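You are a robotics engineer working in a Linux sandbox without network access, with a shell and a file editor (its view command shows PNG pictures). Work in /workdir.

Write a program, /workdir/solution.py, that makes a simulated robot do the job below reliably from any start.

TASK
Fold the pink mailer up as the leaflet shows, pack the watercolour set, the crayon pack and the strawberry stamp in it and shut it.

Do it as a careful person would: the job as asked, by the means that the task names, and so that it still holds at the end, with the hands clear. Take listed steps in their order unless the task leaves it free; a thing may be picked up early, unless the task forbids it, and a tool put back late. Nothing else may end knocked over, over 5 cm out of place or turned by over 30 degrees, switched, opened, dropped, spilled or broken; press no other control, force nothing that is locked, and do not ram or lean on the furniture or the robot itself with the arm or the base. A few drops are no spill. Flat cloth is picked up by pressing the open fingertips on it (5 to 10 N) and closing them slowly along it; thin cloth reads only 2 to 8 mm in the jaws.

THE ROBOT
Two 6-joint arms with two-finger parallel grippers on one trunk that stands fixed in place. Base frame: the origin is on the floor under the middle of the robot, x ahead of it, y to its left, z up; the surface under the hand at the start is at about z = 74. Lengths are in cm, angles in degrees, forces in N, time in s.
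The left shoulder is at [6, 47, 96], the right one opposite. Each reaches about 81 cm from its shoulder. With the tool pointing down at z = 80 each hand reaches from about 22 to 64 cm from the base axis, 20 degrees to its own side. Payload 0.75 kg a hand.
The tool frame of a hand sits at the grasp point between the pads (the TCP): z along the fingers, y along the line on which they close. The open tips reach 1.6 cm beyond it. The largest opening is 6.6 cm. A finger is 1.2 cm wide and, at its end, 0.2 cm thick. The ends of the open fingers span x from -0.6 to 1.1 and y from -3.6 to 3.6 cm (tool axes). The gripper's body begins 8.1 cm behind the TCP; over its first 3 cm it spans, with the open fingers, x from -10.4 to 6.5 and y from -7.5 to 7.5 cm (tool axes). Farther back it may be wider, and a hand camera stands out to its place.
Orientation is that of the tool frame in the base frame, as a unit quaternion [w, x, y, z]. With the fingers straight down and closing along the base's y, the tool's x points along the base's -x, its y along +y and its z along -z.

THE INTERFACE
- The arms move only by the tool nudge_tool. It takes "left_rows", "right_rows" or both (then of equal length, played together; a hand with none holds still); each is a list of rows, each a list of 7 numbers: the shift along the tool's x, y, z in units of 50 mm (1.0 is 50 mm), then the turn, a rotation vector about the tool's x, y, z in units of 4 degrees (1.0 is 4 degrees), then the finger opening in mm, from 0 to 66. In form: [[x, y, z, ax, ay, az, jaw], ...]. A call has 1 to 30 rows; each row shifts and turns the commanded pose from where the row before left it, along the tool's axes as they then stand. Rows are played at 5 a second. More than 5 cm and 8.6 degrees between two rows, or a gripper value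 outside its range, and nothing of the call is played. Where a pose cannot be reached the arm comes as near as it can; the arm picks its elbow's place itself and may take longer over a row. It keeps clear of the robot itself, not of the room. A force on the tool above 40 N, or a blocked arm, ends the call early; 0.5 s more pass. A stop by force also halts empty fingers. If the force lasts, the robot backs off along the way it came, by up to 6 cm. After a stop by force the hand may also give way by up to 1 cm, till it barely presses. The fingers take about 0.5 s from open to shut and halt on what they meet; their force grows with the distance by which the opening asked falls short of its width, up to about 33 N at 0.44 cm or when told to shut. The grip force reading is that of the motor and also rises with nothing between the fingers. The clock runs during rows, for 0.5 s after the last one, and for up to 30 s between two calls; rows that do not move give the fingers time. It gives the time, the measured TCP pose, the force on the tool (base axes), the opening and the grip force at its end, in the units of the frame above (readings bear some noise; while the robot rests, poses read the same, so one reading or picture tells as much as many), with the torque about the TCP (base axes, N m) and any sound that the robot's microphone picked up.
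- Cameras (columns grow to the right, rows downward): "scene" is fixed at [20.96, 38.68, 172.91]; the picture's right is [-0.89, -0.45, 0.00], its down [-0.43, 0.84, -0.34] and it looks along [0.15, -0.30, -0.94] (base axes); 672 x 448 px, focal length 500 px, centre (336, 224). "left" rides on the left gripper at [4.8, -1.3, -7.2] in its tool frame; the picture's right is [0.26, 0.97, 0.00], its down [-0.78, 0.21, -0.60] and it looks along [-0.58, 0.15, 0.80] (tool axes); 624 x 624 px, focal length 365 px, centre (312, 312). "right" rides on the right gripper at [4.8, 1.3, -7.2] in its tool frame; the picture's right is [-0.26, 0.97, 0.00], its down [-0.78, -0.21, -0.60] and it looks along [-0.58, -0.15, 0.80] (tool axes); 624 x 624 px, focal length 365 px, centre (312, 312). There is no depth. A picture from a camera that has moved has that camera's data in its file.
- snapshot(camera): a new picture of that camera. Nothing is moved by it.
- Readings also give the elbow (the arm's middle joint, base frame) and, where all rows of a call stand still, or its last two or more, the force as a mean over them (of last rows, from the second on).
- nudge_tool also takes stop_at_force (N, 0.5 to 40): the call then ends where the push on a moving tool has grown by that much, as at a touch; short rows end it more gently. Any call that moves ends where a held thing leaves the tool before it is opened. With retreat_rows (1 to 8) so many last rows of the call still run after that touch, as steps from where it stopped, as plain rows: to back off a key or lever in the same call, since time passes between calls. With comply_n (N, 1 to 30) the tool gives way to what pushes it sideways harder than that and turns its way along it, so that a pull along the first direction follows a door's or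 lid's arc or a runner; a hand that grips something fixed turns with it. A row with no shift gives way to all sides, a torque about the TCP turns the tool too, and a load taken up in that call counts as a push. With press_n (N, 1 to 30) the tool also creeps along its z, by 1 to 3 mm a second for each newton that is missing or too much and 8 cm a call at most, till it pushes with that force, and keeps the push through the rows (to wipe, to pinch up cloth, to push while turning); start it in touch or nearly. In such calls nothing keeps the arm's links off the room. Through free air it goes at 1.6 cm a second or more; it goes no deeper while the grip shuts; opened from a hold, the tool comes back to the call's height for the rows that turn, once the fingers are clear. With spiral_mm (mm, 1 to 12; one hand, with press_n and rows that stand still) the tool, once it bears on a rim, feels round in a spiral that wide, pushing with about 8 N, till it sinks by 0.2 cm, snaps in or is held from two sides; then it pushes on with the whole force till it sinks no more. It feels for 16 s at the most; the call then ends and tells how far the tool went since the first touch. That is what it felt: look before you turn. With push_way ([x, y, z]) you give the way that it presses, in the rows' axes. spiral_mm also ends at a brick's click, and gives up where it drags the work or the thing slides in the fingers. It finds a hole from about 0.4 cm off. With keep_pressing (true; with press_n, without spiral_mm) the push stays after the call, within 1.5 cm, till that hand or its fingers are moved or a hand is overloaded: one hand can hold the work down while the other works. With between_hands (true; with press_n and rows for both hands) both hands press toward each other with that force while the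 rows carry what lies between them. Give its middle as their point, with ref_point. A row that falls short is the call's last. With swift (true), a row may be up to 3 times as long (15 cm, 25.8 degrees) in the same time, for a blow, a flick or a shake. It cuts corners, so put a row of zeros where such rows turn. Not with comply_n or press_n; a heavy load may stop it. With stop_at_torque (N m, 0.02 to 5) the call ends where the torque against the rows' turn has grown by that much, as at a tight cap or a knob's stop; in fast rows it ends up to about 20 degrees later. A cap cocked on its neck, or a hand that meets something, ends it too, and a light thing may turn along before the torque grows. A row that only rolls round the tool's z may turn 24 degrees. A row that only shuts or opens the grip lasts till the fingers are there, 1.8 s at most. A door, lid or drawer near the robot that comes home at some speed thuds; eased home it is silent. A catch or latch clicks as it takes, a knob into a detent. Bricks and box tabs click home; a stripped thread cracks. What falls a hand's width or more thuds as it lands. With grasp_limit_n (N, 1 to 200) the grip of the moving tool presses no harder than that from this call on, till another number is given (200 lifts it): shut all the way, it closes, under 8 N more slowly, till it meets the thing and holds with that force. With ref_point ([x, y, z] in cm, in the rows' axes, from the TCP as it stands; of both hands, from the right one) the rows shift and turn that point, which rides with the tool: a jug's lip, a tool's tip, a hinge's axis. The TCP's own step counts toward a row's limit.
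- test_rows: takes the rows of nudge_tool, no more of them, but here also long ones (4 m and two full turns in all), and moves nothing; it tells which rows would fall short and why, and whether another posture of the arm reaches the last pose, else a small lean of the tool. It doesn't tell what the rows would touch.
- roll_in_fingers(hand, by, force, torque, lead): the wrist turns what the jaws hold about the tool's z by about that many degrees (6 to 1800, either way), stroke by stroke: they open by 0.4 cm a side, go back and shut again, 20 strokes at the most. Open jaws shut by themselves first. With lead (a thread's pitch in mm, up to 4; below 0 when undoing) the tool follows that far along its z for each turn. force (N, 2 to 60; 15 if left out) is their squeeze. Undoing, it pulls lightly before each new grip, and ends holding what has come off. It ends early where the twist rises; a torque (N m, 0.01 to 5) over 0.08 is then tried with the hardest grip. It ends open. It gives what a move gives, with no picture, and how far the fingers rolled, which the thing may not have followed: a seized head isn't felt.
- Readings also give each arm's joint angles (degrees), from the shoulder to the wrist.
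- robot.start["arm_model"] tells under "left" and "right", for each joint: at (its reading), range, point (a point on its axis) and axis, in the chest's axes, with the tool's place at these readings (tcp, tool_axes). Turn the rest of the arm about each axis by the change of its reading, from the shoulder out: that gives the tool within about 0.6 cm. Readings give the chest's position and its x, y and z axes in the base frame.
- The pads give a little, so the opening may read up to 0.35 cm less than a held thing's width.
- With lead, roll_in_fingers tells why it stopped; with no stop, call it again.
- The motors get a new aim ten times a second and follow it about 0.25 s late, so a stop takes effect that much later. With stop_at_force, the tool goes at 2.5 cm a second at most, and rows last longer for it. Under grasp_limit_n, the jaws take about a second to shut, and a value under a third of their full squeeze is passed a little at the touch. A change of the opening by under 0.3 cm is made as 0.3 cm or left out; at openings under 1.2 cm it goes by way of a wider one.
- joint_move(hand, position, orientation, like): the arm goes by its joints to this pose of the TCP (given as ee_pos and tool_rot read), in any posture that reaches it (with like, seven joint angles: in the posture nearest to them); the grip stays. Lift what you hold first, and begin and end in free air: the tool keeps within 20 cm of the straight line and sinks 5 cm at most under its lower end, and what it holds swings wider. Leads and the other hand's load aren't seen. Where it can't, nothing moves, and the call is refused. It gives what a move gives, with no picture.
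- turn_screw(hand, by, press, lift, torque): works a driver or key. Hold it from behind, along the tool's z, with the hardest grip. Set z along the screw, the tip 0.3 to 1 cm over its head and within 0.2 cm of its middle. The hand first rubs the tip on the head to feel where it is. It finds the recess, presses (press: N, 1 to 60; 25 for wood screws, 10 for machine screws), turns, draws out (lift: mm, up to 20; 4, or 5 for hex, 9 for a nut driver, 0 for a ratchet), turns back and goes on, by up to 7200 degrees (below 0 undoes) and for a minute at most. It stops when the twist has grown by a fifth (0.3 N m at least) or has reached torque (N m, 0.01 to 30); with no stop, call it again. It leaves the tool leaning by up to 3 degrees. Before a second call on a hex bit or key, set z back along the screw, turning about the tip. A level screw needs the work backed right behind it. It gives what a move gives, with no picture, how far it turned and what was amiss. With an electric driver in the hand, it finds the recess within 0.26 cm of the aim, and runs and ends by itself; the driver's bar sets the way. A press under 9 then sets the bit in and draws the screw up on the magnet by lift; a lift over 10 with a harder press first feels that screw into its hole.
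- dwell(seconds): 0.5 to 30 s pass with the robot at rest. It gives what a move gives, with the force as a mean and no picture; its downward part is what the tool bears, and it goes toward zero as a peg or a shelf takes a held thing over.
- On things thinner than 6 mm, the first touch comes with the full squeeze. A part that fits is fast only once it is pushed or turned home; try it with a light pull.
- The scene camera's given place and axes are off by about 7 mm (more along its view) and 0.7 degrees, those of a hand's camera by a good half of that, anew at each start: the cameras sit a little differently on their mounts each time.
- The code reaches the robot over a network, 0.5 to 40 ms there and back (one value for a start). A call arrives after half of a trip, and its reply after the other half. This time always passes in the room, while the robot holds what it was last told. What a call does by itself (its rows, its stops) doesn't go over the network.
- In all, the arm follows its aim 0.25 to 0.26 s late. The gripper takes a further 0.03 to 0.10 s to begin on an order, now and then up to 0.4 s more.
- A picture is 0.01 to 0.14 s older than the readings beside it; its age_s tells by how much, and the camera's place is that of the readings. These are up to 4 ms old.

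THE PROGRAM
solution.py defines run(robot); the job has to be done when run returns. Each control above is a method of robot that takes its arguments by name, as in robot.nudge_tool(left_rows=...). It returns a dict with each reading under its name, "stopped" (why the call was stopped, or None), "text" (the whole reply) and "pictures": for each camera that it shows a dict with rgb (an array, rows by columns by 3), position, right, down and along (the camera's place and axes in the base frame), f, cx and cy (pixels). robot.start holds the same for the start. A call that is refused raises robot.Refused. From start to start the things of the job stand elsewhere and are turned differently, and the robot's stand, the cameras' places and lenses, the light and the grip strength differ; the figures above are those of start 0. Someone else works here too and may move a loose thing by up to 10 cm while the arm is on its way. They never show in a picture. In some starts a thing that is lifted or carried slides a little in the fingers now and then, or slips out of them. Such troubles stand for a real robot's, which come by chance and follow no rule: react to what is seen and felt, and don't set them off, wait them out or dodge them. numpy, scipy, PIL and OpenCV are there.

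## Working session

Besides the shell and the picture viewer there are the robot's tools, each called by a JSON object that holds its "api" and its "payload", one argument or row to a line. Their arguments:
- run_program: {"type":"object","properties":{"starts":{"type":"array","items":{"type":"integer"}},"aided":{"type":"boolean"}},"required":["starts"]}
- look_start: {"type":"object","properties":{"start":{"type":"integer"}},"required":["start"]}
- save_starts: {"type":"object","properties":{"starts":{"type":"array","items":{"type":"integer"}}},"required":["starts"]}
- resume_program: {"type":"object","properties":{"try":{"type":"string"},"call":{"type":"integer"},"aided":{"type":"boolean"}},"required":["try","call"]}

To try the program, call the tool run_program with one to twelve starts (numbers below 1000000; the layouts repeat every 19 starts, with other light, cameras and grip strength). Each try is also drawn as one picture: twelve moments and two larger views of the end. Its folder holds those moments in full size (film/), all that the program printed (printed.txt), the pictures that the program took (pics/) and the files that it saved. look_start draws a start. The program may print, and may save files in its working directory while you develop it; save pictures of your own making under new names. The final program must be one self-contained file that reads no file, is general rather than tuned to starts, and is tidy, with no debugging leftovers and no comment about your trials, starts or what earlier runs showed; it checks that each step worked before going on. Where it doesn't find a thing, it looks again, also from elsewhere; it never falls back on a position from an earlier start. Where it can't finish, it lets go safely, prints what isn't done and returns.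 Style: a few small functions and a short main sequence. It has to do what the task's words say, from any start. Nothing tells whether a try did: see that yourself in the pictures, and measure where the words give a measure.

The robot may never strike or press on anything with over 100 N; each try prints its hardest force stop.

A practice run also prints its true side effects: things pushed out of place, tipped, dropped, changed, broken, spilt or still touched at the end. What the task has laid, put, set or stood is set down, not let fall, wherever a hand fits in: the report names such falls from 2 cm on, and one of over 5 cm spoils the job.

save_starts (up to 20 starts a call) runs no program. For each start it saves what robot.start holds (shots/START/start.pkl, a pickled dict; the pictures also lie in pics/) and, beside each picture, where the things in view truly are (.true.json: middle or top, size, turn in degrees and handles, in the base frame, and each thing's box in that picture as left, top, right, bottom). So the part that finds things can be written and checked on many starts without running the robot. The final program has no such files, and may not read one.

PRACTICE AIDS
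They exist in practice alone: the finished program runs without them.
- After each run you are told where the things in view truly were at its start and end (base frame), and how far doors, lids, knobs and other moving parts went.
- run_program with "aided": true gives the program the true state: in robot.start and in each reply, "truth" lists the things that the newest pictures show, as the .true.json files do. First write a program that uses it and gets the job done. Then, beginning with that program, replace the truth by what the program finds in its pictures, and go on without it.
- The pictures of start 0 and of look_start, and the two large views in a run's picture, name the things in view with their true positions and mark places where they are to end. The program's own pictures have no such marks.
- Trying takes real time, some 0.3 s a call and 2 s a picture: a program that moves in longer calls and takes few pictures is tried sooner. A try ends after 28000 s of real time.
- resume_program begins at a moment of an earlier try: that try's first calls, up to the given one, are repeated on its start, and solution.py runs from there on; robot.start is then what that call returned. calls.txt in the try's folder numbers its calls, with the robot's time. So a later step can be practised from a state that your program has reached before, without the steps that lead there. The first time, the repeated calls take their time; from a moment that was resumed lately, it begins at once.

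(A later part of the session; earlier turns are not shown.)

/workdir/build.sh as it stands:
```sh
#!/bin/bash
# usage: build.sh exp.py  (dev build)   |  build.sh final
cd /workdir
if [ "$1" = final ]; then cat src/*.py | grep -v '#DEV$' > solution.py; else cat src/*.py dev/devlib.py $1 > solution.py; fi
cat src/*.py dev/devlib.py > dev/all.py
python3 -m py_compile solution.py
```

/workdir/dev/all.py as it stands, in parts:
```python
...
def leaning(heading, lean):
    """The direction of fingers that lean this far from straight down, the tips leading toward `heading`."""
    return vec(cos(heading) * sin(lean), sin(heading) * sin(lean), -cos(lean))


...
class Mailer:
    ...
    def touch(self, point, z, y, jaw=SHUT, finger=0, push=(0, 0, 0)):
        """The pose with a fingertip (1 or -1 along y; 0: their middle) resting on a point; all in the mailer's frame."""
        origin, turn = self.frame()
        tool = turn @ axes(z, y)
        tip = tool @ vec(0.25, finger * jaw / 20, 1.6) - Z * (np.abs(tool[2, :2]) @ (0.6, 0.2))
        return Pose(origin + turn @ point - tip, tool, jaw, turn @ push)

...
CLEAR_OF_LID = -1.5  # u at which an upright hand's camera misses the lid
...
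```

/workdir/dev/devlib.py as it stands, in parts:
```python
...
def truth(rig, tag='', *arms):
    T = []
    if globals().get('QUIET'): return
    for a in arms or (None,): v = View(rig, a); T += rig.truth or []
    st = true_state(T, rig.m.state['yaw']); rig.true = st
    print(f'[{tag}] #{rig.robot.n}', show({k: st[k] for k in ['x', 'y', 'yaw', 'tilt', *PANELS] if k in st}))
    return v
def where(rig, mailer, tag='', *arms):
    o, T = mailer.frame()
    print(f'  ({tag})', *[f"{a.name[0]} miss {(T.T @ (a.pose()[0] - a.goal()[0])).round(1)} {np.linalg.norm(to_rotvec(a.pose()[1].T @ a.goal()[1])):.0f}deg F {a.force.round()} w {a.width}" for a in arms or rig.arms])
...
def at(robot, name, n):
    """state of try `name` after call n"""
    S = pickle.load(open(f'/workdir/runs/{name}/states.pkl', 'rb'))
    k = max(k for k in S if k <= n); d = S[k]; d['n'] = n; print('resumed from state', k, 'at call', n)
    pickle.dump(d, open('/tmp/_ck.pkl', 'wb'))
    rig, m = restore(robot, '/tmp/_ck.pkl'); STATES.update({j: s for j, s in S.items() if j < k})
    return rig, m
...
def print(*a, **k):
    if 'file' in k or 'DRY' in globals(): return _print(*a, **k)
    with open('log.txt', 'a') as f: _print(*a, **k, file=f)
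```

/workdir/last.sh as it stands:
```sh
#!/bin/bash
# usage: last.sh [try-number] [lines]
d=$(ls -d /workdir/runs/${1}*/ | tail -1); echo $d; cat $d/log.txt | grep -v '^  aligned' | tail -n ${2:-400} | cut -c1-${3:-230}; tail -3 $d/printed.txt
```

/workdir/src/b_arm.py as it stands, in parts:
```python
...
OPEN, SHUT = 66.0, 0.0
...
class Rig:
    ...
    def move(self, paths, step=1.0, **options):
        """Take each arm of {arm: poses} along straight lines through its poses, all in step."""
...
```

```bash
cd /workdir; for s in 1; do echo "#### $s"; cat runs/076_start$s/log.txt | grep -v '^  aligned' | cut -c1-220; done
```

```text
#### 1
calib 3065 0.16 0.97 tips [-0.6 -1.4  0.9 -0.9  1.   0.   1.6 -0.8] [38.25 14.62 23.33]
 offsets [-0.1  0.3 -0.2  0.5 -1.1 -0.6] [-2.  -0.3 -0.1  5.   0.3 -2.1]
== 0 pry_wing from call 37
  (slid) l miss [-0.1 -0.1 -0.1] 0deg F [-7. 10. 17.] w 1.19 r miss [-0.1 -0.1 -0. ] 0deg F [10.  6.  4.] w 1.17
[look] #46 t=97 x=30.1(!29.6) y=11.9 yaw=-0 e=0.99
  (slid) l miss [-0.2 -0.  -0.1] 1deg F [ 4.  4. 16.] w 1.19 r miss [-0.3 -0.2 -0.1] 0deg F [12.  8.  2.] w 1.17
[look] #55 t=117 x=28.7(!28.1) y=12.3 yaw=-5 e=1.00
[look] #66 t=150 x=28.8(!28.2) y=12.4 yaw=-5 Lw=17 e=0.99
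[look] #75 t=175 x=28.8(!28.2) y=12.4 yaw=-5 Lw=50 e=0.99
== 1 start_back_wall from call 75
[look] #92 t=234 x=28.7(!28.1) y=12.2 yaw=-5 back=51 Lw=15 e=0.99
== 2 pry_front_wall from call 92
  (slid) l miss [-0.1  0.2 -0.1] 1deg F [-12.   4.  17.] w 1.14 r miss [ 0.2 -0.1 -0.1] 0deg F [-13.  -9.  18.] w 1.14
[look] #102 t=260 x=40.2(!39.7) y=12.6 yaw=-1 back=44 Lw=16 e=0.99
[look] #115 t=301 x=40.3 y=12.4 yaw=-1 front=18 back=43 Lw=15 e=1.00
== 3 push_front_wall from call 115
[look] #131 t=352 x=40.5 y=12.2 yaw=-3 front=87 back=43 Lfe=-7 Lw=11 Rfe=-6 e=0.99
== 4 swing_back_wall from call 131
[look] #150 t=415 x=40.3 y=12.2 yaw=-3 front=87 back=79 Lfe=-7 Rfe=-5 e=0.98
== 5 turn_ears from call 150
[look] #169 t=481 x=40.4(!39.9) y=11.9 yaw=-2 front=75 back=70 Lfe=84 Lbe=84 Rfe=-8 e=0.98
== 6 turn_ears from call 169
[look] #188 t=547 x=40.3(!39.8) y=11.9 yaw=-2 front=75 back=71 Lfe=85 Lbe=84 Rfe=84 Rbe=85 e=0.99
== 7 kink_flap from call 188
  (slid) l miss [-0.4 -0.  -0.1] 1deg F [13. -3.  5.] w 1.21 r miss [-0.2 -0.2 -0. ] 0deg F [9. 7. 4.] w 1.23
[look] #198 t=574 x=35.1(!34.6) y=11.6 yaw=-5 front=75 back=72 Lfe=86(!81) Lbe=83 Rfe=86 Rbe=85 e=0.99
[look] #210 t=610 x=35.0 y=11.6 yaw=-5 front=76 back=72 Lfe=86(!81) Lbe=84 Rfe=87 Rbe=85 Ri=22 e=0.99
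== 8 lift_flap from call 210
[look] #219 t=638 x=35.0 y=11.7 yaw=-5 front=75 back=73 Lfe=86(!81) Lbe=84 Rfe=88 Rbe=86 Ro=37 Ri=22 e=1.00
== 9 roll_side from call 219
[low] #229 x=34.6 y=11.6 yaw=-5 front=85 back=86 lid=3 Lfe=82 Lbe=80 Rfe=90 Rbe=90 Ro=90 Rt=93 Ri=63
  () r miss [0.3 0.  0.1] 0deg F [-10. -23.   5.] w 3.59
[shut] #231 x=34.7 y=11.8 yaw=-5 front=85 back=86 lid=3 Lfe=84 Lbe=82 Rfe=90 Rbe=90 Ro=90 Rt=71 Ri=109
  () r miss [0.3 0.2 0. ] 1deg F [11. 24. -9.] w 0.86
  SOUND 236 heard: click, click
[look] #240 t=698 x=35.0 y=11.6 yaw=-6 front=90 back=84 Lfe=86 Lbe=85 Rfe=85 Rbe=87 Ro=91 Rt=90 Ri=90(!84) e=1.00
== 10 kink_flap from call 240
[look] #249 t=723 x=41.7 y=0.6 yaw=16 front=90 back=84 lid=7 Lfe=86 Lbe=85 Rfe=85 Rbe=87 Ro=92 Rt=90 Ri=90 e=0.98
[look] #258 t=752 x=41.8 y=0.7 yaw=15 front=91 back=85 Lfe=86 Lbe=85 Li=24 Rfe=84(!90) Rbe=81(!90) Ro=92 Rt=90 Ri=90 e=0.98
== 11 lift_flap from call 258
[look] #267 t=781 x=41.9 y=0.6 yaw=15 front=91 back=85 lid=6 Lfe=86 Lbe=85 Lo=35 Li=22 Rfe=84(!90) Rbe=80(!90) Ro=92 Rt=90 Ri=90 e=0.98
== 12 roll_side from call 267
[low] #273 x=41.5 y=0.5 yaw=15 front=88 back=88 lid=4 Lfe=90 Lbe=90 Lo=89 Lt=98 Li=58 Rbe=90 Ro=90 Rt=94 Ri=86
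  () l miss [-0.1 -0.  -0. ] 0deg F [-8. 11.  4.] w 3.83
[shut] #275 x=41.5 y=0.5 yaw=15 front=88 back=88 lid=4 Lfe=90 Lbe=90 Lo=90 Lt=70 Li=110 Rbe=90 Ro=90 Rt=94 Ri=86
  () l miss [-0.  -0.1 -0.2] 1deg F [  5. -10.  -8.] w 0.86
  SOUND 280 heard: click, click
[look] #284 t=828 x=41.9 y=0.5 yaw=15 front=92 back=89 Lfe=86 Lbe=86 Lo=91 Lt=90 Li=90(!85) Rfe=83(!90) Rbe=80(!90) Ro=94 Rt=90 Ri=90 e=0.99
== 13 watercolour set from call 284
[look] #288 t=834 x=32.6(!32.1) y=-0.0 yaw=25 front=90 back=89 Lfe=85 Lbe=84 Lo=91 Lt=90 Li=90(!85) Rfe=83(!90) Rbe=80(!90) Ro=88 Rt=90 Ri=90 e=1.00
find watercolour set [ 57.  -29.   76.5] 100 0.71
inspect [ 57.12 -29.75  76.5 ] 93 0.96
  (around) r miss [ 0.  -0.1  0. ] 1deg F [4. 2. 5.] w 6.56
width 4.91
in hand [-0.25  0.    0.  ] -0.23 0.51 4.91
  (down) r miss [-0.1 -0.1 -0. ] 0deg F [2. 2. 4.] w 4.91
[left] #308 x=32.1 y=-0.2 yaw=25 front=89 back=89 lid=3 Lbe=90 Lo=90 Lt=95 Li=85 Ro=90 Rt=93 Ri=86
    watercolour set [-0.2  1.1  1.1] 0.0 0
    crayon pack [ 18.1 -39.9   1.7] 73.0 0
    strawberry stamp [  1.5 -34.1   1.8] 75.0 0
== 14 crayon pack from call 310
find crayon pack [ 65.7 -28.7  76.6] 100 0.66
find crayon pack [ 57.3 -27.7  76.6] 100 0.66
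inspect [ 57.33 -28.17  76.6 ] 99 1.02
  (around) r miss [-0.1  0.2 -0. ] 1deg F [-3. -2.  5.] w 6.6
width 5.3
in hand [0.   0.25 0.  ] 0.1 0.35 5.3
  (down) r miss [0.1 0.  0.4] 0deg F [0. 1. 9.] w 5.3
[left] #335 x=32.4 y=-1.0 yaw=25 front=89 back=89 lid=3 Lfe=90 Lo=90 Lt=95 Li=85 Ro=90 Rt=93 Ri=86
    watercolour set [-0.2  1.1  1.1] -1.0 0
    crayon pack [-0.5 -5.4  1.1] -1.0 0
    strawberry stamp [  1.5 -34.1   1.8] 75.0 0
== 15 strawberry stamp from call 337
find strawberry stamp [ 48.3 -30.   76.7] 40 0.42
inspect [ 48.46 -30.38  76.7 ] 72 0.92
  (around) r miss [ 0.1 -0.1  0. ] 1deg F [3. 1. 5.] w 6.6
width 4.42
in hand [ 0.   -0.25  0.  ] 0 0.89 4.4
  (down) r miss [ 0.1 -0.3  0. ] 1deg F [2. 6. 8.] w 4.4
[left] #354 x=32.2 y=-0.9 yaw=25 front=89 back=89 lid=3 Lfe=90 Lo=90 Lt=95 Li=85 Ro=90 Rt=93 Ri=86
    watercolour set [-0.2  1.3  1.1] 0.0 0
    crayon pack [-0.6 -5.3  1.1] -1.0 0
    strawberry stamp [-2.3  6.1  1.2] -90.0 0
== 16 fold_wing from call 356
[look] #363 t=1026 x=38.2(!37.6) y=0.1 yaw=2 front=91 back=91 Lfe=86 Lbe=84 Lo=87 Lt=90 Li=90(!85) Rfe=83(!90) Rbe=81(!90) Ro=97(!90) Rt=90 Ri=90 e=0.98
[look] #378 t=1075 x=38.2(!37.7) y=-0.2 yaw=2 front=91 back=88 Lfe=86 Lbe=84 Lw=90 Lo=90 Lt=90 Li=90 Rfe=84(!90) Rbe=81(!90) Ro=93 Rt=90(!95) Ri=90 e=0.99
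== 17 crease_tuck from call 378
[look] #392 t=1123 x=38.1 y=-0.2 yaw=2 front=91 back=89 tuck=58 Lfe=86 Lbe=83(!90) Lw=92 Lo=92 Lt=90 Li=90(!84) Rfe=83 Rbe=81 Ro=91 Rt=90 Ri=90 e=0.98
== 18 fold_wing from call 392
[look] #403 t=1159 x=38.1 y=-0.2 yaw=2 front=91 back=90 tuck=57 Lfe=85 Lbe=83(!90) Lw=92 Lo=94 Lt=90(!95) Li=90(!84) Rfe=82 Rbe=81 Rw=95 Ro=91 Rt=90 Ri=90 e=0.99
== 19 close_lid from call 403
[wrapped] #410 x=37.7 y=-0.2 yaw=2 front=90 back=90 lid=12 tuck=116 Lw=94 Lo=90 Lt=95 Rfe=90 Rw=94 Ro=90 Rt=94 Ri=86
  (1.8) r miss [-0.1 -0.   0.4] 1deg F [11.  4.  2.] w 3.74
[over] #412 x=37.7 y=-0.2 yaw=2 front=90 back=91 lid=47 tuck=118 Lw=94 Lo=90 Lt=95 Rfe=90 Rw=94 Ro=90 Rt=93 Ri=86
  (2.6) r miss [-0.2  0.   0.3] 1deg F [4. 2. 4.] w 3.76
[in] #414 x=38.0 y=-0.3 yaw=3 front=90 back=91 lid=72 tuck=115 Lw=94 Lo=89 Lt=95 Rfe=90 Rw=94 Ro=90 Rt=93 Ri=86
  () r miss [-0.1 -0.1 -0.1] 1deg F [1. 1. 8.] w 3.67
[taken] #416 x=38.1 y=-0.3 yaw=4 front=90 back=91 lid=75 tuck=101 Lw=94 Lo=89 Lt=95 Rfe=90 Rw=94 Ro=90 Rt=93 Ri=86
  () r miss [ 0.3 -0.1  0.1] 1deg F [-1. -2. -6.] w 6.38
[pressed] #419 x=38.1 y=-0.3 yaw=4 front=89 back=91 lid=91 tuck=89 Lfe=90 Lw=94 Rfe=90 Rw=94 Ro=90 Rt=93 Ri=86
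  () r miss [-0.  -0.3 -0.4] 2deg F [-2. -2. 11.] w 6.36
[look] #425 t=1216 x=38.5 y=-0.3 yaw=3 front=90 back=90 lid=87 tuck=86 Lfe=87 Lbe=85 Lw=92 Lo=86 Lt=86(!95) Li=90(!85) Rfe=84(!90) Rbe=81 Rw=95 Ro=91 Rt=90 Ri=90 e=0.99
END
```

```bash
cd /workdir; for s in 13 18 10; do echo "#### $s"; sed -n '/== 8/,$p' runs/076_start$s/log.txt | grep -v '^  aligned' | sed -E 's/ (L|R)(fe|be)=(8|9)[0-9]\b//g' | cut -c1-200; done
```

```text
#### 13
== 8 lift_flap from call 202
[look] #211 t=618 x=35.5 y=11.7(!12.3) yaw=-5 front=73 back=72(!80)(!82)(!80) Ro=36 Ri=26(!19) e=0.99
== 9 roll_side from call 211
[low] #221 x=35.4 y=12.2 yaw=-5 front=88 back=86 lid=5 Lw=5 Ro=90 Rt=99 Ri=58
  () r miss [-0.   0.   0.4] 0deg F [-11. -19.   3.] w 3.53
[shut] #223 x=35.5 y=12.3 yaw=-5 front=88 back=86 lid=5 Lw=5 Ro=90 Rt=70 Ri=110
  () r miss [0.1 0.1 0.3] 0deg F [ 3.  6. -7.] w 0.85
[look] #232 t=679 x=35.8 y=11.6(!12.2) yaw=-6 front=91 back=85 lid=6(!81)(!84) Ro=98 Rt=90 Ri=90(!108) e=0.91
== 10 kink_flap from call 232
[look] #241 t=703 x=41.5 y=0.6(!1.2) yaw=16 front=87 back=85(!80) Ro=94 Rt=90(!69) Ri=90(!111) e=0.92
[look] #250 t=732 x=41.5 y=0.4 yaw=15 front=86 back=86(!80) Li=25 Ro=89 Rt=89(!79) Ri=90(!101) e=0.99
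== 11 lift_flap from call 250
  SOUND 254 heard: click, click
[look] #259 t=761 x=41.6 y=0.4 yaw=15 front=88 back=88(!82) Lo=36 Li=24 Ro=93 Rt=89(!80) Ri=90(!101) e=0.99
== 12 roll_side from call 259
[low] #265 x=41.8 y=0.8 yaw=16 front=87 back=87 lid=5 Lo=89 Lt=98 Li=60 Ro=90 Rt=80
  () l miss [-0.   0.   0.2] 1deg F [-10.  12.   5.] w 3.65
[shut] #267 x=41.8 y=0.9 yaw=16 front=88 back=87 lid=5 Lo=90 Lt=70 Li=110 Ro=90 Rt=80
  () l miss [ 0.  -0.1  0.1] 1deg F [ 6. -8. -8.] w 0.85
[look] #276 t=808 x=41.5 y=0.5 yaw=15 front=90 back=88 Lo=92 Lt=90(!70) Li=90(!108) Ro=95 Rt=89(!80) Ri=90(!100) e=0.97
== 13 watercolour set from call 276
[look] #280 t=814 x=31.8 y=-0.1 yaw=25 front=89 back=87(!90) Lo=91 Lt=90(!70) Li=90(!108) Ro=91 Rt=89(!80) Ri=90(!100) e=1.00
find watercolour set [ 31.3 -34.   76.5] 80 0.73
inspect [ 31.71 -34.38  76.5 ] 78 0.82
  (around) r miss [ 0.3  0.  -0.1] 0deg F [4. 1. 5.] w 6.55
width 4.91
in hand [-0.88 -0.25  0.  ] -0.9 0.48 4.91
  (down) r miss [-0.1 -0.1  0.1] 1deg F [1. 3. 7.] w 4.91
[left] #301 x=32.1 y=0.3 yaw=26 front=88 back=88 lid=4 Lw=5 Lo=90 Lt=70 Li=108 Ro=90 Rt=80 Ri=100
    watercolour set [1.2 1.4 1.1] 1.0 0
    crayon pack [-21.2 -25.8   1.7] 59.0 0
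    strawberry stamp [ -6.6 -35.6   1.8] 61.0 0
== 14 crayon pack from call 303
find crayon pack [ 23.  -32.7  76.6] 80 0.64
FAILED Trouble("the right hand can't reach [ 23.6 -32.5  89.7]") ['steps:1422', 'pack:1160', 'pick:1104', 'drag_closer:1094', 'approach:284', 'reach:220'] 304
[failed] #305 x=32.1 y=0.3 yaw=26 back=87 lid=4 Lw=5 Lo=90 Lt=70 Ro=90 Rt=80 Ri=100
#### 18
== 8 lift_flap from call 224
[look] #233 t=666 x=35.3 y=12.0 yaw=-4 front=75 back=71(!82) Ro=36 Ri=24 e=0.99
== 9 roll_side from call 233
[low] #243 x=35.6 y=11.9 yaw=-5 front=86 back=85 lid=6 Ro=89 Rt=94 Ri=62
  () r miss [ 0.5 -0.2  0.4] 1deg F [-10. -23.   7.] w 3.7
[shut] #245 x=35.6 y=12.1 yaw=-5 front=86 back=85 lid=6 Ro=90 Rt=70 Ri=110
  () r miss [ 0.3 -0.   0.1] 1deg F [ 6. 11. -8.] w 0.84
STOP stopped in row 8 (right hand): the force on the tool passed its limit at 46 N (the reading [-0.7  2.   2.9] [-2.5 -2.4 -0.2]
Starting over: stopped in row 8 (right hand): the force on the tool passed its limit at 46 N (the readings are from after the stop); the commanded pose is now the measured one
   at ['roll_side:989', 'bear_down:758', 'take_hold:731', 'move:278', '_play2:1376'] 252
[trouble] #253 x=35.6 y=12.1 yaw=-5 front=86 back=85 lid=6 Ro=59 Rt=44 Ri=73
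[look] #258 t=727 x=35.2 y=12.3 yaw=-5 front=88 back=78 lid=6(!83) Rbe=73 Ro=101 Rt=4 Ri=32 e=0.96
STOP stopped in row 30 (right hand): the force on the tool passed its limit at 40 N (the readin [-1.8  1.3  3.1] [4.7 8.6 1.4]
Starting over: stopped in row 30 (right hand): the force on the tool passed its limit at 40 N (the readings are from after the stop); the commanded pose is now the measured one
   at ['roll_side:982', 'move:278', '_play2:1376'] 267
[trouble] #268 x=35.5 y=12.1 yaw=-5 front=92 back=89 lid=6 Ro=72 Rt=48 Ri=69
[look] #273 t=761 x=35.1 y=12.2 yaw=-5 front=88 back=77 lid=7(!83)(!82) Rbe=73 Ro=99 Rt=8 Ri=32 e=0.95
STOP stopped in row 30 (right hand): the force on the tool passed its limit at 40 N (the readin [-0.2 -0.2  1.6] [4.7 8.4 4.2]
Starting over: stopped in row 30 (right hand): the force on the tool passed its limit at 40 N (the readings are from after the stop); the commanded pose is now the measured one
   at ['roll_side:982', 'move:278', '_play2:1376'] 282
[trouble] #283 x=36.1 y=11.9 yaw=-5 front=92 back=92 lid=6 Rbe=143 Ro=78 Rt=63 Ri=48
[look] #288 t=794 x=35.8 y=12.1 yaw=-5 front=87 back=79(!83)(!82) Rfe=74 Rbe=58 Ro=99 Rt=6 Ri=34 e=0.94
STOP stopped in row 30 (right hand): the force on the tool passed its limit at 40 N (the readin [-1.6  1.   0.6] [4.  3.8 4.9]
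Starting over: stopped in row 30 (right hand): the force on the tool passed its limit at 40 N (the readings are from after the stop); the commanded pose is now the measured one
   at ['roll_side:982', 'move:278', '_play2:1376'] 297
[trouble] #298 x=36.7 y=11.8 yaw=-5 front=92 back=91 lid=6 Rbe=142 Ro=79 Rt=61 Ri=50
[look] #303 t=829 x=36.4 y=12.1 yaw=-5 front=87 back=81(!83)(!82) Rfe=60 Rbe=52 Ro=80 Rt=31 Ri=37 e=0.94
FAILED Trouble("roll side with the right hand doesn't work") ['steps:1422', 'fold:1271'] 303
[failed] #304 x=36.6 y=11.9 yaw=-5 front=86 back=79 lid=6
#### 10
== 8 lift_flap from call 211
[look] #220 t=637 x=35.9 y=11.6 yaw=-6 front=75 back=71 lid=6(!82)(!80) Ro=42 Ri=17 e=1.00
== 9 roll_side from call 220
[low] #230 x=35.9 y=11.7 yaw=-6 front=85 back=85 lid=8 Ro=90 Rt=95 Ri=60
  () r miss [0.1 0.2 0.1] 0deg F [-11. -19.   4.] w 3.85
[shut] #232 x=36.0 y=11.9 yaw=-6 front=86 back=85 lid=8 Ro=90 Rt=71 Ri=109
  () r miss [ 0.1  0.3 -0. ] 1deg F [12. 25. -8.] w 0.83
[look] #241 t=697 x=36.1 y=11.9 yaw=-7 front=88 back=87 lid=7(!84) Ro=51 Rt=90 Ri=90 e=0.94
STOP stopped in row 6 (right hand): the force on the tool passed its limit at 40 N (the reading [-3.6  1.2  4.5] [ 8.9 14.4  5. ]
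Starting over: stopped in row 6 (right hand): the force on the tool passed its limit at 40 N (the readings are from after the stop); the commanded pose is now the measured one
   at ['roll_side:982', 'move:278', '_play2:1376'] 248
[trouble] #249 x=36.1 y=11.9 yaw=-6 front=86 back=87 lid=8 Ro=68 Rt=55 Ri=58
[look] #254 t=725 x=36.1 y=11.9 yaw=-7 front=88 back=80 lid=7(!83)(!82) Ro=52 Rt=65 Ri=90 e=0.97
STOP stopped in row 4 (right hand): the force on the tool passed its limit at 40 N (the reading [-3.9  1.6  2.8] [ 9.7 16.1  3.1]
Starting over: stopped in row 4 (right hand): the force on the tool passed its limit at 40 N (the readings are from after the stop); the commanded pose is now the measured one
   at ['roll_side:982', 'move:278', '_play2:1376'] 264
[trouble] #265 x=36.2 y=11.9 yaw=-6 front=91 back=92 lid=7 Ro=74 Rt=47 Ri=70
[look] #270 t=760 x=36.1 y=11.9 yaw=-6 front=88 back=80 lid=7(!83)(!82) Ro=52 Rt=62 Ri=90 e=0.97
STOP stopped in row 2 (right hand): the force on the tool passed its limit at 40 N (the reading [-3.1  0.3  2.3] [ 7.9 13.2  4.3]
Starting over: stopped in row 2 (right hand): the force on the tool passed its limit at 40 N (the readings are from after the stop); the commanded pose is now the measured one
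   at ['roll_side:982', 'move:278', '_play2:1376'] 280
[trouble] #281 x=36.0 y=11.8 yaw=-5 front=90 back=92 lid=8 Rfe=110 Ro=73 Rt=56 Ri=60
[look] #286 t=794 x=36.0 y=11.9 yaw=-5 front=88 back=80 lid=6(!83)(!82) Ro=51 Rt=61 Ri=90 e=0.99
FAILED Trouble("roll side with the right hand doesn't work") ['steps:1422', 'fold:1271'] 286
[failed] #287 x=35.9 y=11.8 yaw=-5 front=86 back=79 lid=8
```

```bash
cd /workdir; for s in 2 7; do echo "#### $s"; sed -n '/== 9/,$p' runs/076_start$s/log.txt | grep -v '^  aligned' | sed -E 's/ (L|R)(fe|be)=(8|9)[0-9]\b(\(![0-9]+\))?//g' | cut -c1-180; done; grep -h "Starting over\|STOP" <(for s in 13 18 2 7 10; do sed -n '1,/== 9/p' runs/076_start$s/log.txt; done) | cut -c1-200
```

```text
#### 2
== 9 roll_side from call 220
[low] #230 x=35.3 y=12.0 yaw=-5 front=86 back=86 lid=5 Ro=90 Rt=98 Ri=58
  () r miss [-0.   0.1  0.3] 1deg F [-10. -18.   4.] w 3.84
[shut] #232 x=35.3 y=12.0 yaw=-5 front=86 back=86 lid=5 Ro=90 Rt=70 Ri=110
  () r miss [0.  0.2 0. ] 1deg F [12. 24. -4.] w 0.83
  SOUND 237 heard: click, click
[look] #241 t=691 x=35.7 y=11.6 yaw=-5 front=88 back=87 Ro=91 Rt=90 Ri=90(!84) e=0.99
== 10 kink_flap from call 241
[look] #250 t=715 x=41.3 y=0.9 yaw=15 front=89 back=86 lid=7 Ro=90 Rt=90 Ri=90 e=0.99
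[look] #259 t=744 x=41.5 y=0.7 yaw=15 front=90 back=86 lid=6 Li=19 Ro=87 Rt=88(!94) Ri=90 e=0.98
== 11 lift_flap from call 259
[look] #268 t=773 x=41.6 y=0.7 yaw=15 front=89 back=86 lid=7 Lo=40 Li=16 Ro=87 Rt=88(!94) Ri=90 e=0.98
== 12 roll_side from call 268
[low] #274 x=41.4 y=0.6 yaw=16 front=88 back=88 lid=5 Lo=90 Lt=99 Li=56 Ro=90 Rt=94 Ri=86
  () l miss [-0.  -0.1  0.1] 0deg F [-8. 12.  4.] w 3.7
[shut] #276 x=41.4 y=0.6 yaw=16 front=88 back=88 lid=5 Lo=90 Lt=71 Li=109 Ro=90 Rt=94 Ri=86
  () l miss [ 0.  -0.2 -0. ] 1deg F [  8. -12.  -9.] w 0.81
[look] #285 t=820 x=41.6 y=0.6 yaw=15 front=90 back=85 lid=8 Lo=53 Lt=90 Li=90 Ro=84(!90) Rt=86(!94) Ri=90 e=0.98
STOP stopped in row 27 (left hand): the force on the tool passed its limit at 40 N (the reading [ 1.7 -2.4  2.8] [0.9 0.5 2.1]
Starting over: stopped in row 27 (left hand): the force on the tool passed its limit at 40 N (the readings are from after the stop); the commanded pose is now the measured one
   at ['roll_side:982', 'move:278', '_play2:1376'] 291
[trouble] #292 x=41.5 y=0.5 yaw=15 front=88 back=88 lid=5 Lbe=100 Lo=65 Lt=65 Li=50 Ro=90 Rt=94 Ri=86
[look] #297 t=847 x=41.5 y=0.9 yaw=15 front=90 back=86 lid=7 Lo=57(!51) Lt=88(!56) Li=90(!55) Ro=83(!90) Rt=79(!93) Ri=90 e=0.97
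STOP stopped in row 28 (left hand): the force on the tool passed its limit at 40 N (the reading [ 3.6 -5.   4.5] [1.4 1.1 1.7]
Starting over: stopped in row 28 (left hand): the force on the tool passed its limit at 40 N (the readings are from after the stop); the commanded pose is now the measured one
   at ['roll_side:982', 'move:278', '_play2:1376'] 306
[trouble] #307 x=41.5 y=0.9 yaw=15 front=88 back=88 lid=5 Lo=66 Lt=64 Li=51 Ro=90 Rt=94 Ri=87
[look] #312 t=884 x=41.4 y=1.4(!0.9) yaw=15 front=91 back=85 lid=9 Lo=57(!51) Lt=90(!56) Li=90(!57) Ro=83(!90) Rt=73(!93) Ri=90 e=0.96
STOP stopped in row 27 (left hand): the force on the tool passed its limit at 40 N (the reading [0.5 0.2 4.9] [2.  1.7 2.2]
Starting over: stopped in row 27 (left hand): the force on the tool passed its limit at 40 N (the readings are from after the stop); the commanded pose is now the measured one
   at ['roll_side:982', 'move:278', '_play2:1376'] 321
[trouble] #322 x=41.4 y=1.5 yaw=15 front=89 back=88 lid=5 Lo=62 Lt=64 Li=51 Ro=90 Rt=93 Ri=88
[look] #327 t=922 x=41.5 y=1.8 yaw=14 front=90 back=86 lid=8 Lo=56 Lt=90(!56) Li=90(!56) Ro=84(!89) Rt=67(!92) Ri=90 e=0.98
FAILED Trouble("roll side with the left hand doesn't work") ['steps:1422', 'fold:1271'] 327
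[failed] #328 x=41.5 y=1.5 yaw=15 front=89 back=88 lid=5 Lo=51 Lt=56 Li=56 Ro=89 Rt=92
#### 7
== 9 roll_side from call 221
[low] #231 x=35.3 y=12.0 yaw=-5 front=86 back=85 lid=7 Ro=90 Rt=94 Ri=62
  () r miss [-0. -0.  0.] 1deg F [-11. -22.   5.] w 3.77
[shut] #233 x=35.4 y=12.0 yaw=-5 front=87 back=85 lid=7 Ro=90 Rt=70 Ri=110
  () r miss [ 0.   0.1 -0. ] 1deg F [ 1.  3. -4.] w 0.82
[look] #242 t=702 x=36.8(!35.5) y=11.4(!12.0) yaw=-5 front=82(!87) back=94(!86) lid=-1(!7) Ro=93 Rt=90 Ri=90(!108) e=0.91
== 10 kink_flap from call 242
[look] #251 t=727 x=40.9(!40.2) y=0.5 yaw=16 front=84 back=89 lid=2(!7) Ro=91 Rt=90(!67) Ri=90(!113) e=0.83
[look] #260 t=756 x=40.9(!40.4) y=0.1 yaw=16 front=86 back=86 lid=5 Li=20 Ro=89 Rt=89(!69) Ri=90(!111) e=0.90
== 11 lift_flap from call 260
[look] #269 t=785 x=41.3(!40.4) y=0.2 yaw=16 front=83 back=88 lid=3 Lo=33 Li=28 Ro=89 Rt=86(!70) Ri=90(!110) e=0.88
== 12 roll_side from call 269
[low] #275 x=40.4 y=0.0 yaw=15 front=86 back=85 lid=7 Lo=90 Lt=94 Li=62 Ro=90 Rt=70 Ri=110
  () l miss [0.4 0.  0.4] 0deg F [-8. 14.  7.] w 3.64
[shut] #277 x=40.4 y=-0.1 yaw=16 front=86 back=85 lid=7 Lo=90 Lt=70 Li=110 Ro=90 Rt=70 Ri=110
  () l miss [ 0.3 -0.1  0.1] 0deg F [ 6. -7. -6.] w 0.85
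  SOUND 282 heard: click, click
[look] #286 t=833 x=41.8(!40.4) y=0.1 yaw=15 front=77(!86) back=94(!86) lid=-1(!7) Lo=87 Lt=90 Li=90(!84) Ro=87 Rt=83(!71) Ri=90(!109) e=0.91
== 13 watercolour set from call 286
[look] #290 t=839 x=31.7(!30.8) y=-0.5 yaw=25 front=85 back=92(!86) lid=0(!7) Lo=95(!89) Lt=90 Li=90(!84) Ro=90 Rt=83(!71) Ri=90(!109) e=1.00
find watercolour set [ 40.7 -24.7  76.5] 100 0.8
inspect [ 40.92 -24.79  76.5 ] 99 0.91
  (around) r miss [-0.1 -0.2 -0.1] 1deg F [0. 0. 5.] w 6.6
width 4.9
in hand [-1.   -0.38  0.  ] -1.07 0.55 4.9
  (down) r miss [-0.1 -0.2  0. ] 1deg F [ 0. -1.  6.] w 4.9
[left] #311 x=31.2 y=1.3 yaw=27 front=87 back=87 lid=6 Lo=90 Lt=95 Li=85 Ri=66
    watercolour set [1.2 1.1 1.1] 1.0 0
    crayon pack [-10.6 -23.7   1.7] 79.0 0
    strawberry stamp [  6.5 -27.9   1.8] 81.0 0
== 14 crayon pack from call 313
find crayon pack [ 32.3 -26.   76.6] 110 0.68
inspect [ 32.21 -26.5   76.6 ] 105 0.98
  (around) r miss [-0. -0. -0.] 0deg F [3. 3. 6.] w 6.6
width 5.3
in hand [0.25 0.25 0.  ] 0.33 0.5 5.3
STOP stopped in row 16 (right hand): the force on the tool passed its limit at 40 N (the readin [-1.1  0.2 -0.5] [1.6 5.1 5.3]
FAILED Trouble('stopped in row 16 (right hand): the force on the tool passed its limit at 40 N (the readings are from after the stop); the commanded pose is now the measured one') 
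[failed] #332 x=31.7 y=2.1 yaw=27 front=88 back=87 lid=7 Lo=90 Lt=95 Li=85 Ro=55 Rt=41 Ri=78
STOP stopped in row 8 (right hand): the force on the tool passed its limit at 40 N (the reading [-4.2  3.7  4.7] [ 3.8  5.1 -1.2]
Starting over: stopped in row 8 (right hand): the force on the tool passed its limit at 40 N (the readings are from after the stop); the commanded pose is now the measured one
Starting over: the left hand can't reach [59.9 35.2 84.1]
```

View /workdir/runs/076_start1/film.png

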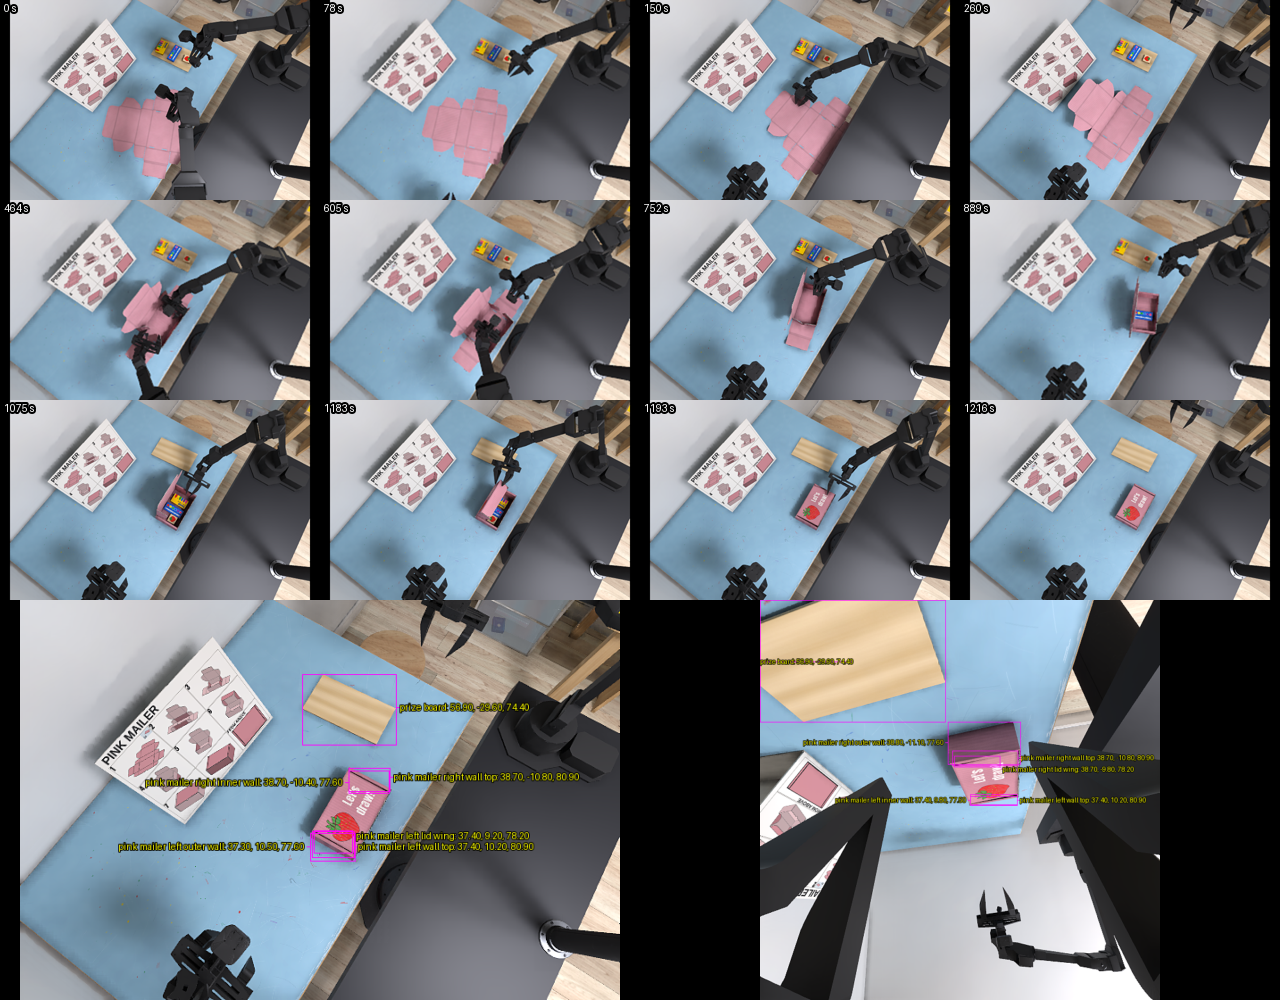

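```bash
cd /workdir; cat >> dev/devlib.py <<'E'
def at_any(robot, *options):
    def off(o):
        S = pickle.load(open(f'/workdir/runs/{o[0]}/states.pkl', 'rb')); d = S[max(k for k in S if k <= o[1])]
        return sum(np.abs(np.delete(robot.start[a['name'] + '_joint angles'], 2) - a['read']).sum() for a in d['arms'])
    o = min(options, key=off); print('AT', o, round(off(o), 1))
    return (*at(robot, *o[:2]), *o[2:])
E
cat > dev/e35.py <<'E'
def run(robot):
    rig, mailer, hand = at_any(robot, ('076_start10', 230, 'right'), ('076_start18', 243, 'right'), ('076_start2', 274, 'left'))
    arm = getattr(rig, hand); s = arm.side
    def poses(*path):
        return [mailer.touch((CLEAR_OF_LID, v * s, w), leaning(-90 * s, lean), -Y, jaw, s) for v, w, lean, jaw in path]
    def see(tag):
        truth(rig, tag, arm); where(rig, mailer, rig.reply.get(hand + '_finger_force'), arm)
    rig.move({arm: poses((9.8, 0.4, 0, 13))}, 0.25); see('caged')
    for limit in (6, 12, 18):
        rig.move({arm: poses((9.8, 0.4, 0, 13), (9.8, 2.4, 0, 13))}, 0.4); see('up')
        rig.move({arm: poses(*[(10.45, 2.4, 0, SHUT)] * 6)}, 0.25, grasp_limit_n=limit); see(f'shut {limit}')
        try:
            down = poses((10.45, 1.2, 0, SHUT))[0]
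            rig.move({arm: [down._replace(push=-1.2 * limit * Z)] * 3}, 0.2); see('down')
        except Trouble as e: see('stop')
    rig.move({arm: poses((9.8, 1, 0, 13), (8.5, 1, 0, 36), (7, 1, 0, 66))}, 0.4); see('open')
E
./build.sh dev/e35.py
```

```text
(no output)
```

{"api": "resume_program", "payload": {
  "try": "076_start10",
  "call": 230,
  "aided": true
}}

```text
start 10: the program ran to its end; ended at 696 s after 27 calls; force stops 1, the hardest at 40 N; side effects: prize left front ear is still touched; prize left back ear is still touched; picture: runs/077_start10/film.png
truly, at the start (base frame, cm): pink mailer middle [26.3, 6.4, 74.1], turned -68.0 degrees; watercolour set middle [44.9, -32.8, 75.7], turned 161.0 degrees; pink mailer inside top [26.7, 6.6, 74.3], turned -68.0 degrees; crayon pack middle [47.4, -24.4, 75.7], turned 166.0 degrees; strawberry stamp middle [42.4, -41.2, 75.8], turned 168.0 degrees; pink mailer right outer wall middle [31.7, -6.8, 74.1], turned to 0.0 degrees (shut 90.0, open 0.0); pink mailer right wall top middle [33.2, -10.2, 74.1], turned to 0.0 degrees (shut 90.0, open 0.0); pink mailer right front ear middle [22.3, -9.8, 74.1], turned to -0.0 degrees (shut 90.0, open 0.0); pink mailer right back ear middle [40.6, -2.3, 74.1], turned to 0.0 degrees (shut 90.0, open 0.0); pink mailer front wall middle [17.1, 2.6, 74.1], turned to 0.0 degrees (shut 90.0, open 0.0); pink mailer back wall middle [35.7, 10.2, 74.1], turned to -0.0 degrees (shut 90.0, open 0.0); pink mailer right inner wall middle [34.6, -13.6, 74.1], turned to 0.0 degrees (shut 90.0, open 0.0); prize board middle [44.9, -32.8, 74.4], turned 163.0 degrees; pink mailer right lid wing middle [49.6, 2.7, 74.1], turned to 0.0 degrees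 (shut 90.0, open 0.0); pink mailer left outer wall middle [20.9, 19.6, 74.1], turned to 0.0 degrees (shut 90.0, open 0.0); pink mailer lid middle [44.8, 14.0, 74.1], turned to 0.0 degrees (shut 90.0, open 0.0)
truly, at the end (base frame, cm): pink mailer middle [35.9, 11.6, 74.1], turned -96.0 degrees; watercolour set middle [44.9, -32.8, 75.7], turned 161.0 degrees; pink mailer inside top [36.3, 11.5, 74.3], turned -96.0 degrees; crayon pack middle [47.4, -24.4, 75.7], turned 166.0 degrees; strawberry stamp middle [42.4, -41.2, 75.8], turned 168.0 degrees; pink mailer right inner wall middle [34.8, 1.5, 77.6], turned to 90.6 degrees (shut 90.0, open 0.0); pink mailer right front ear middle [30.9, 1.5, 77.6], turned to 89.6 degrees (shut 90.0, open 0.0); pink mailer right outer wall middle [34.7, 0.8, 77.6], turned to 89.6 degrees (shut 90.0, open 0.0); pink mailer right wall top middle [34.7, 1.1, 81.0], turned to 88.8 degrees (shut 90.0, open 0.0); pink mailer left back ear middle [40.9, 22.3, 77.5], turned to 75.2 degrees (shut 90.0, open 0.0); pink mailer left front ear middle [33.2, 23.0, 77.6], turned to 78.5 degrees (shut 90.0, open 0.0); pink mailer right back ear middle [38.4, 0.7, 77.5], turned to 89.6 degrees (shut 90.0, open 0.0); pink mailer left outer wall middle [37.4, 25.7, 74.2], turned to 0.5 degrees (shut 90.0, open 0.0); pink mailer left lid wing middle [43.3, 23.1, 87.5], turned to -2.2 degrees (shut 90.0, open 0.0); pink mailer left wall top middle [37.8, 29.5, 74.2], turned to 0.6 degrees (shut 90.0, open 0.0); pink mailer front wall middle [29.1, 12.3, 77.5], turned to 87.2 degrees (shut 90.0, open 0.0)
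truly, parts that move: pink mailer right outer wall turns from 90 (shut) to 0 (open) degrees: 0 at the start, -2.7 to 90.3 on the way, 89.6 at the end; pink mailer right wall top turns from 90 (shut) to 0 (open) degrees: 0 at the start, -0.9 to 94.9 on the way, 88.8 at the end; pink mailer right front ear turns from 90 (shut) to 0 (open) degrees: -0 at the start, -23.4 to 142.4 on the way, 89.6 at the end; pink mailer right back ear turns from 90 (shut) to 0 (open) degrees: 0 at the start, -2.4 to 139.3 on the way, 89.6 at the end; pink mailer front wall turns from 90 (shut) to 0 (open) degrees: 0 at the start, 0 to 145 on the way, 87.2 at the end; pink mailer back wall turns from 90 (shut) to 0 (open) degrees: -0 at the start, -0.1 to 88.6 on the way, 88.6 at the end; pink mailer right inner wall turns from 90 (shut) to 0 (open) degrees: 0 at the start, 0 to 103.5 on the way, 90.6 at the end; pink mailer right lid wing turns from 90 (shut) to 0 (open) degrees: 0 at the start, 0 to 0.4 on the way, 0.3 at the end
```

```bash
cd /workdir; ./last.sh | sed -E 's/ (L|R)(fe|be)=(8|9)[0-9]\b(\(![0-9]+\))?//g'
```

```text
/workdir/runs/077_start10/
AT ('076_start10', 230, 'right') 0.3
resumed from state 230 at call 230
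STOP stopped in row 6 (right hand): the held thing left the tool; the commanded pose is now the [-4.2  1.1  3.3] [-6.2 -8.6  0.4]
[caged] #235 x=36.0 y=11.8 yaw=-6 front=85 back=87 lid=8 Ro=90 Rt=76 Ri=103
  (0.1) r miss [ 0.1  0.3 -0.2] 0deg F [-11. -19.   4.] w 1.25
[up] #237 x=36.0 y=11.8 yaw=-6 front=85 back=87 lid=8 Ro=90 Rt=76 Ri=103
  (0.0) r miss [ 0.1  0.3 -0.4] 0deg F [-0. -1. -8.] w 1.25
[shut 6] #239 x=36.0 y=11.8 yaw=-6 front=85 back=87 lid=8 Ro=90 Rt=78 Ri=102
  (15.1) r miss [ 0.1  0.3 -0.2] 0deg F [ 2.  1. -0.] w 0.86
  SOUND 240 heard: click, click
[down] #241 x=36.0 y=11.8 yaw=-6 front=85 back=87 lid=8 Ro=90 Rt=80 Ri=100
  (14.7) r miss [0.2 0.3 0.5] 1deg F [-2. -3. 25.] w 0.86
[up] #243 x=36.0 y=11.8 yaw=-6 front=86 back=87 lid=8 Ro=90 Rt=80 Ri=100
  (0.1) r miss [ 0.1  0.4 -0.3] 0deg F [-0. -2. -9.] w 1.27
[shut 12] #245 x=36.0 y=11.8 yaw=-6 front=86 back=88 lid=8 Ro=90 Rt=80 Ri=100
  (14.4) r miss [ 0.2  0.4 -0.2] 0deg F [ 5.  7. -0.] w 0.86
[down] #247 x=36.0 y=11.8 yaw=-6 front=86 back=88 lid=8 Lbe=79 Ro=90 Rt=82 Ri=98
  (15.7) r miss [ 0.2  0.2 -0.5] 0deg F [-4. -6. 26.] w 0.91
[up] #249 x=36.0 y=11.8 yaw=-6 front=86 back=88 lid=8 Lbe=79 Ro=90 Rt=82 Ri=98
  (0.0) r miss [ 0.2  0.5 -0.2] 1deg F [ 6.  7. -8.] w 1.35
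[shut 18] #251 x=36.0 y=11.8 yaw=-6 front=86 back=88 lid=8 Lbe=79 Ro=90 Rt=82 Ri=98
  (23.6) r miss [0.2 0.4 0. ] 0deg F [ 0. -2.  0.] w 0.86
STOP stopped in row 9 (right hand): the force on the tool passed its limit at 40 N (the reading [-3.7  1.7  4.8] [-5.  -7.5 -0.7]
[stop] #255 x=35.8 y=11.6 yaw=-6 front=87 back=89 lid=8 Lbe=75 Ro=90 Rt=90 Ri=91
  (15.7) r miss [-0.  0. -0.] 0deg F [ 6. 10. -1.] w 0.86
[open] #257 x=35.9 y=11.6 yaw=-6 front=87 back=89 lid=8 Lbe=75 Ro=90 Rt=89 Ri=91
  (0.1) r miss [ 0.   0.3 -0.3] 0deg F [ -6. -11.  -2.] w 6.6
```

```bash
cd /workdir; for s in 13 18 2 7 10; do echo "#### $s"; sed -n '1,/== 8/p' runs/076_start$s/log.txt | grep -v '^  aligned\|slid\|^==' | grep -B1 -A3 'STOP\|Starting\|calib\|MOVED' | cut -c1-190; done; for s in 13 18 2 7 10; do grep -c slid runs/076_start$s/log.txt; done; grep '^\[look' runs/076_start7/log.txt | head -14 | cut -c1-170
```

```text
#### 13
calib 2418 0.94 0.91 tips [-1.5 -1.6  1.6 -1.1 -3.  -0.9  2.3 -1.8] [28.46  3.3  21.29]
 offsets [ 0.7  0.  -0.1  0.8 -1.6 -3.9] [ 0.1  0.2  0.  -2.2  1.3  2.8]
[look] #47 t=96 x=28.1 y=11.2 yaw=-2 e=0.99
[look] #58 t=129 x=28.2 y=11.3 yaw=-3 Lw=19 e=0.98
#### 18
calib 3020 0.15 0.96 tips [ 0.1 -0.4  2.  -0.7 -3.3 -0.6  0.7 -1.5] [37.32  9.4  36.55]
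 offsets [ 1.2  0.4 -0.4 -2.9  0.6  3.4] [ 0.9  0.3 -0.4 -2.2  0.7  0.4]
MOVED [29.6 10.   6. ] [28.5 12.5 -6. ]
[look] #46 t=94 x=30.1 y=9.9 yaw=7 e=0.94
[look] #55 t=114 x=28.9 y=11.9 yaw=-4 e=0.96
[look] #66 t=146 x=29.1 y=12.0 yaw=-5 Lw=19 e=0.92
--
[look] #198 t=572 x=35.4 y=11.6 yaw=-5 front=74 back=71 Lfe=90(!82) Lbe=88(!81) Rfe=85 Rbe=85 e=0.94
STOP stopped in row 8 (right hand): the force on the tool passed its limit at 40 N (the reading [-4.2  3.7  4.7] [ 3.8  5.1 -1.2]
Starting over: stopped in row 8 (right hand): the force on the tool passed its limit at 40 N (the readings are from after the stop); the commanded pose is now the measured one
   at ['kink_flap:949', 'pry:844', 'move:278', '_play2:1376'] 206
[trouble] #207 x=35.6 y=11.6 yaw=-5 front=73 back=69 lid=5 Lfe=82 Lbe=81 Rfe=83 Rbe=82
[look] #212 t=601 x=35.3 y=11.6 yaw=-5 front=74 back=70 Lfe=90(!82) Lbe=87(!81) Rfe=85 Rbe=86 Ri=1 e=0.95
#### 2
calib 2836 0.11 0.99 tips [-0.1 -1.6  1.4 -1.3 -0.3 -0.9  0.4 -0.7] [32.47 14.44  8.37]
 offsets [ 0.3  0.2 -0.3 -0.4 -1.   1.7] [-0.6 -0.2  0.4  1.4 -1.   0.2]
[look] #47 t=94 x=28.8 y=12.1 yaw=-3 e=1.00
[look] #58 t=127 x=29.0 y=12.3 yaw=-4 Lw=19 e=0.99
--
[look] #123 t=329 x=40.3 y=12.2 yaw=-3 front=86 back=45 Lfe=-9 Rfe=-7 e=0.99
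Starting over: the left hand can't reach [59.9 35.2 84.1]
   at ['swing_back_wall:874', 'approach:284'] 127
[trouble] #128 x=39.9 y=12.3 yaw=-3 front=85 back=43 Rfe=-9
[look] #133 t=349 x=40.2 y=12.1 yaw=-3 front=86 back=45 Lfe=-9 Lw=15 Rfe=-8 e=0.99
#### 7
calib 2499 0.1 0.99 tips [-0.7 -0.3  0.5 -0.2  0.6 -0.6  0.1 -0.5] [30.79 13.5  29.12]
 offsets [ 0.7  0.6 -0.6 -1.6 -0.9  0.7] [-0.8  0.3 -0.2  1.5 -0.2 -1.9]
[look] #48 t=103 x=28.9(!28.4) y=11.1 yaw=2 e=0.98
[look] #57 t=123 x=28.3 y=12.4 yaw=-6 e=0.99
#### 10
calib 1483 0.13 0.99 tips [-1.1 -0.4  0.9 -1.2 -0.2  0.3 -0.3 -0.3] [26.47  6.48 22.26]
 offsets [-0.9  0.5 -1.   2.   1.5  0.1] [ 1.   0.4  0.  -1.8 -1.6 -1.6]
[look] #47 t=97 x=28.0 y=10.7 yaw=0 e=1.00
[look] #56 t=117 x=28.6 y=12.4 yaw=-6 e=1.00
3
4
3
4
4
[look] #48 t=103 x=28.9(!28.4) y=11.1 yaw=2 e=0.98
[look] #57 t=123 x=28.3 y=12.4 yaw=-6 e=0.99
[look] #68 t=155 x=28.5 y=12.5 yaw=-6 Lw=18 e=0.99
[look] #77 t=180 x=28.5 y=12.5 yaw=-6 Lw=50 e=1.00
[look] #94 t=240 x=28.4(!27.9) y=12.2 yaw=-6 back=48 lid=3 Lw=17 e=0.97
[look] #104 t=266 x=40.0 y=12.4 yaw=-2 back=41 lid=5 Lw=17 e=0.98
[look] #117 t=307 x=40.2(!39.7) y=12.3 yaw=-2 front=17 back=41 lid=6 Lw=11 e=0.96
[look] #133 t=359 x=40.6(!40.1) y=12.2 yaw=-4 front=86 back=43 lid=4 Lfe=-8 Rfe=-8 e=0.87
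[look] #152 t=422 x=40.6 y=12.0 yaw=-4 front=86 back=78 lid=4 Lfe=-8 Rfe=-3(!-8) e=0.89
[look] #171 t=487 x=40.4 y=12.0 yaw=-4 front=76 back=68 lid=6 Lfe=84 Lbe=86(!80) Rfe=-9 e=0.97
[look] #190 t=553 x=40.4 y=11.9 yaw=-4 front=77 back=70 lid=6 Lfe=84 Lbe=85 Rfe=84 Rbe=86(!80) e=0.99
[look] #200 t=578 x=35.7 y=11.8 yaw=-5 front=76 back=71 lid=3 Lfe=89(!83) Lbe=88(!80) Rfe=85 Rbe=80 e=0.97
[look] #212 t=614 x=35.7 y=11.9 yaw=-5 front=77 back=71 lid=4 Lfe=89(!83) Lbe=86(!80) Rfe=85 Rbe=85(!80) Ri=19 e=0.98
[look] #221 t=642 x=35.8(!35.3) y=11.9 yaw=-5 front=76 back=72 lid=3 Lfe=89(!83) Lbe=85(!80) Rfe=85 Rbe=84 Ro=37 Ri=22 e=0.98
```

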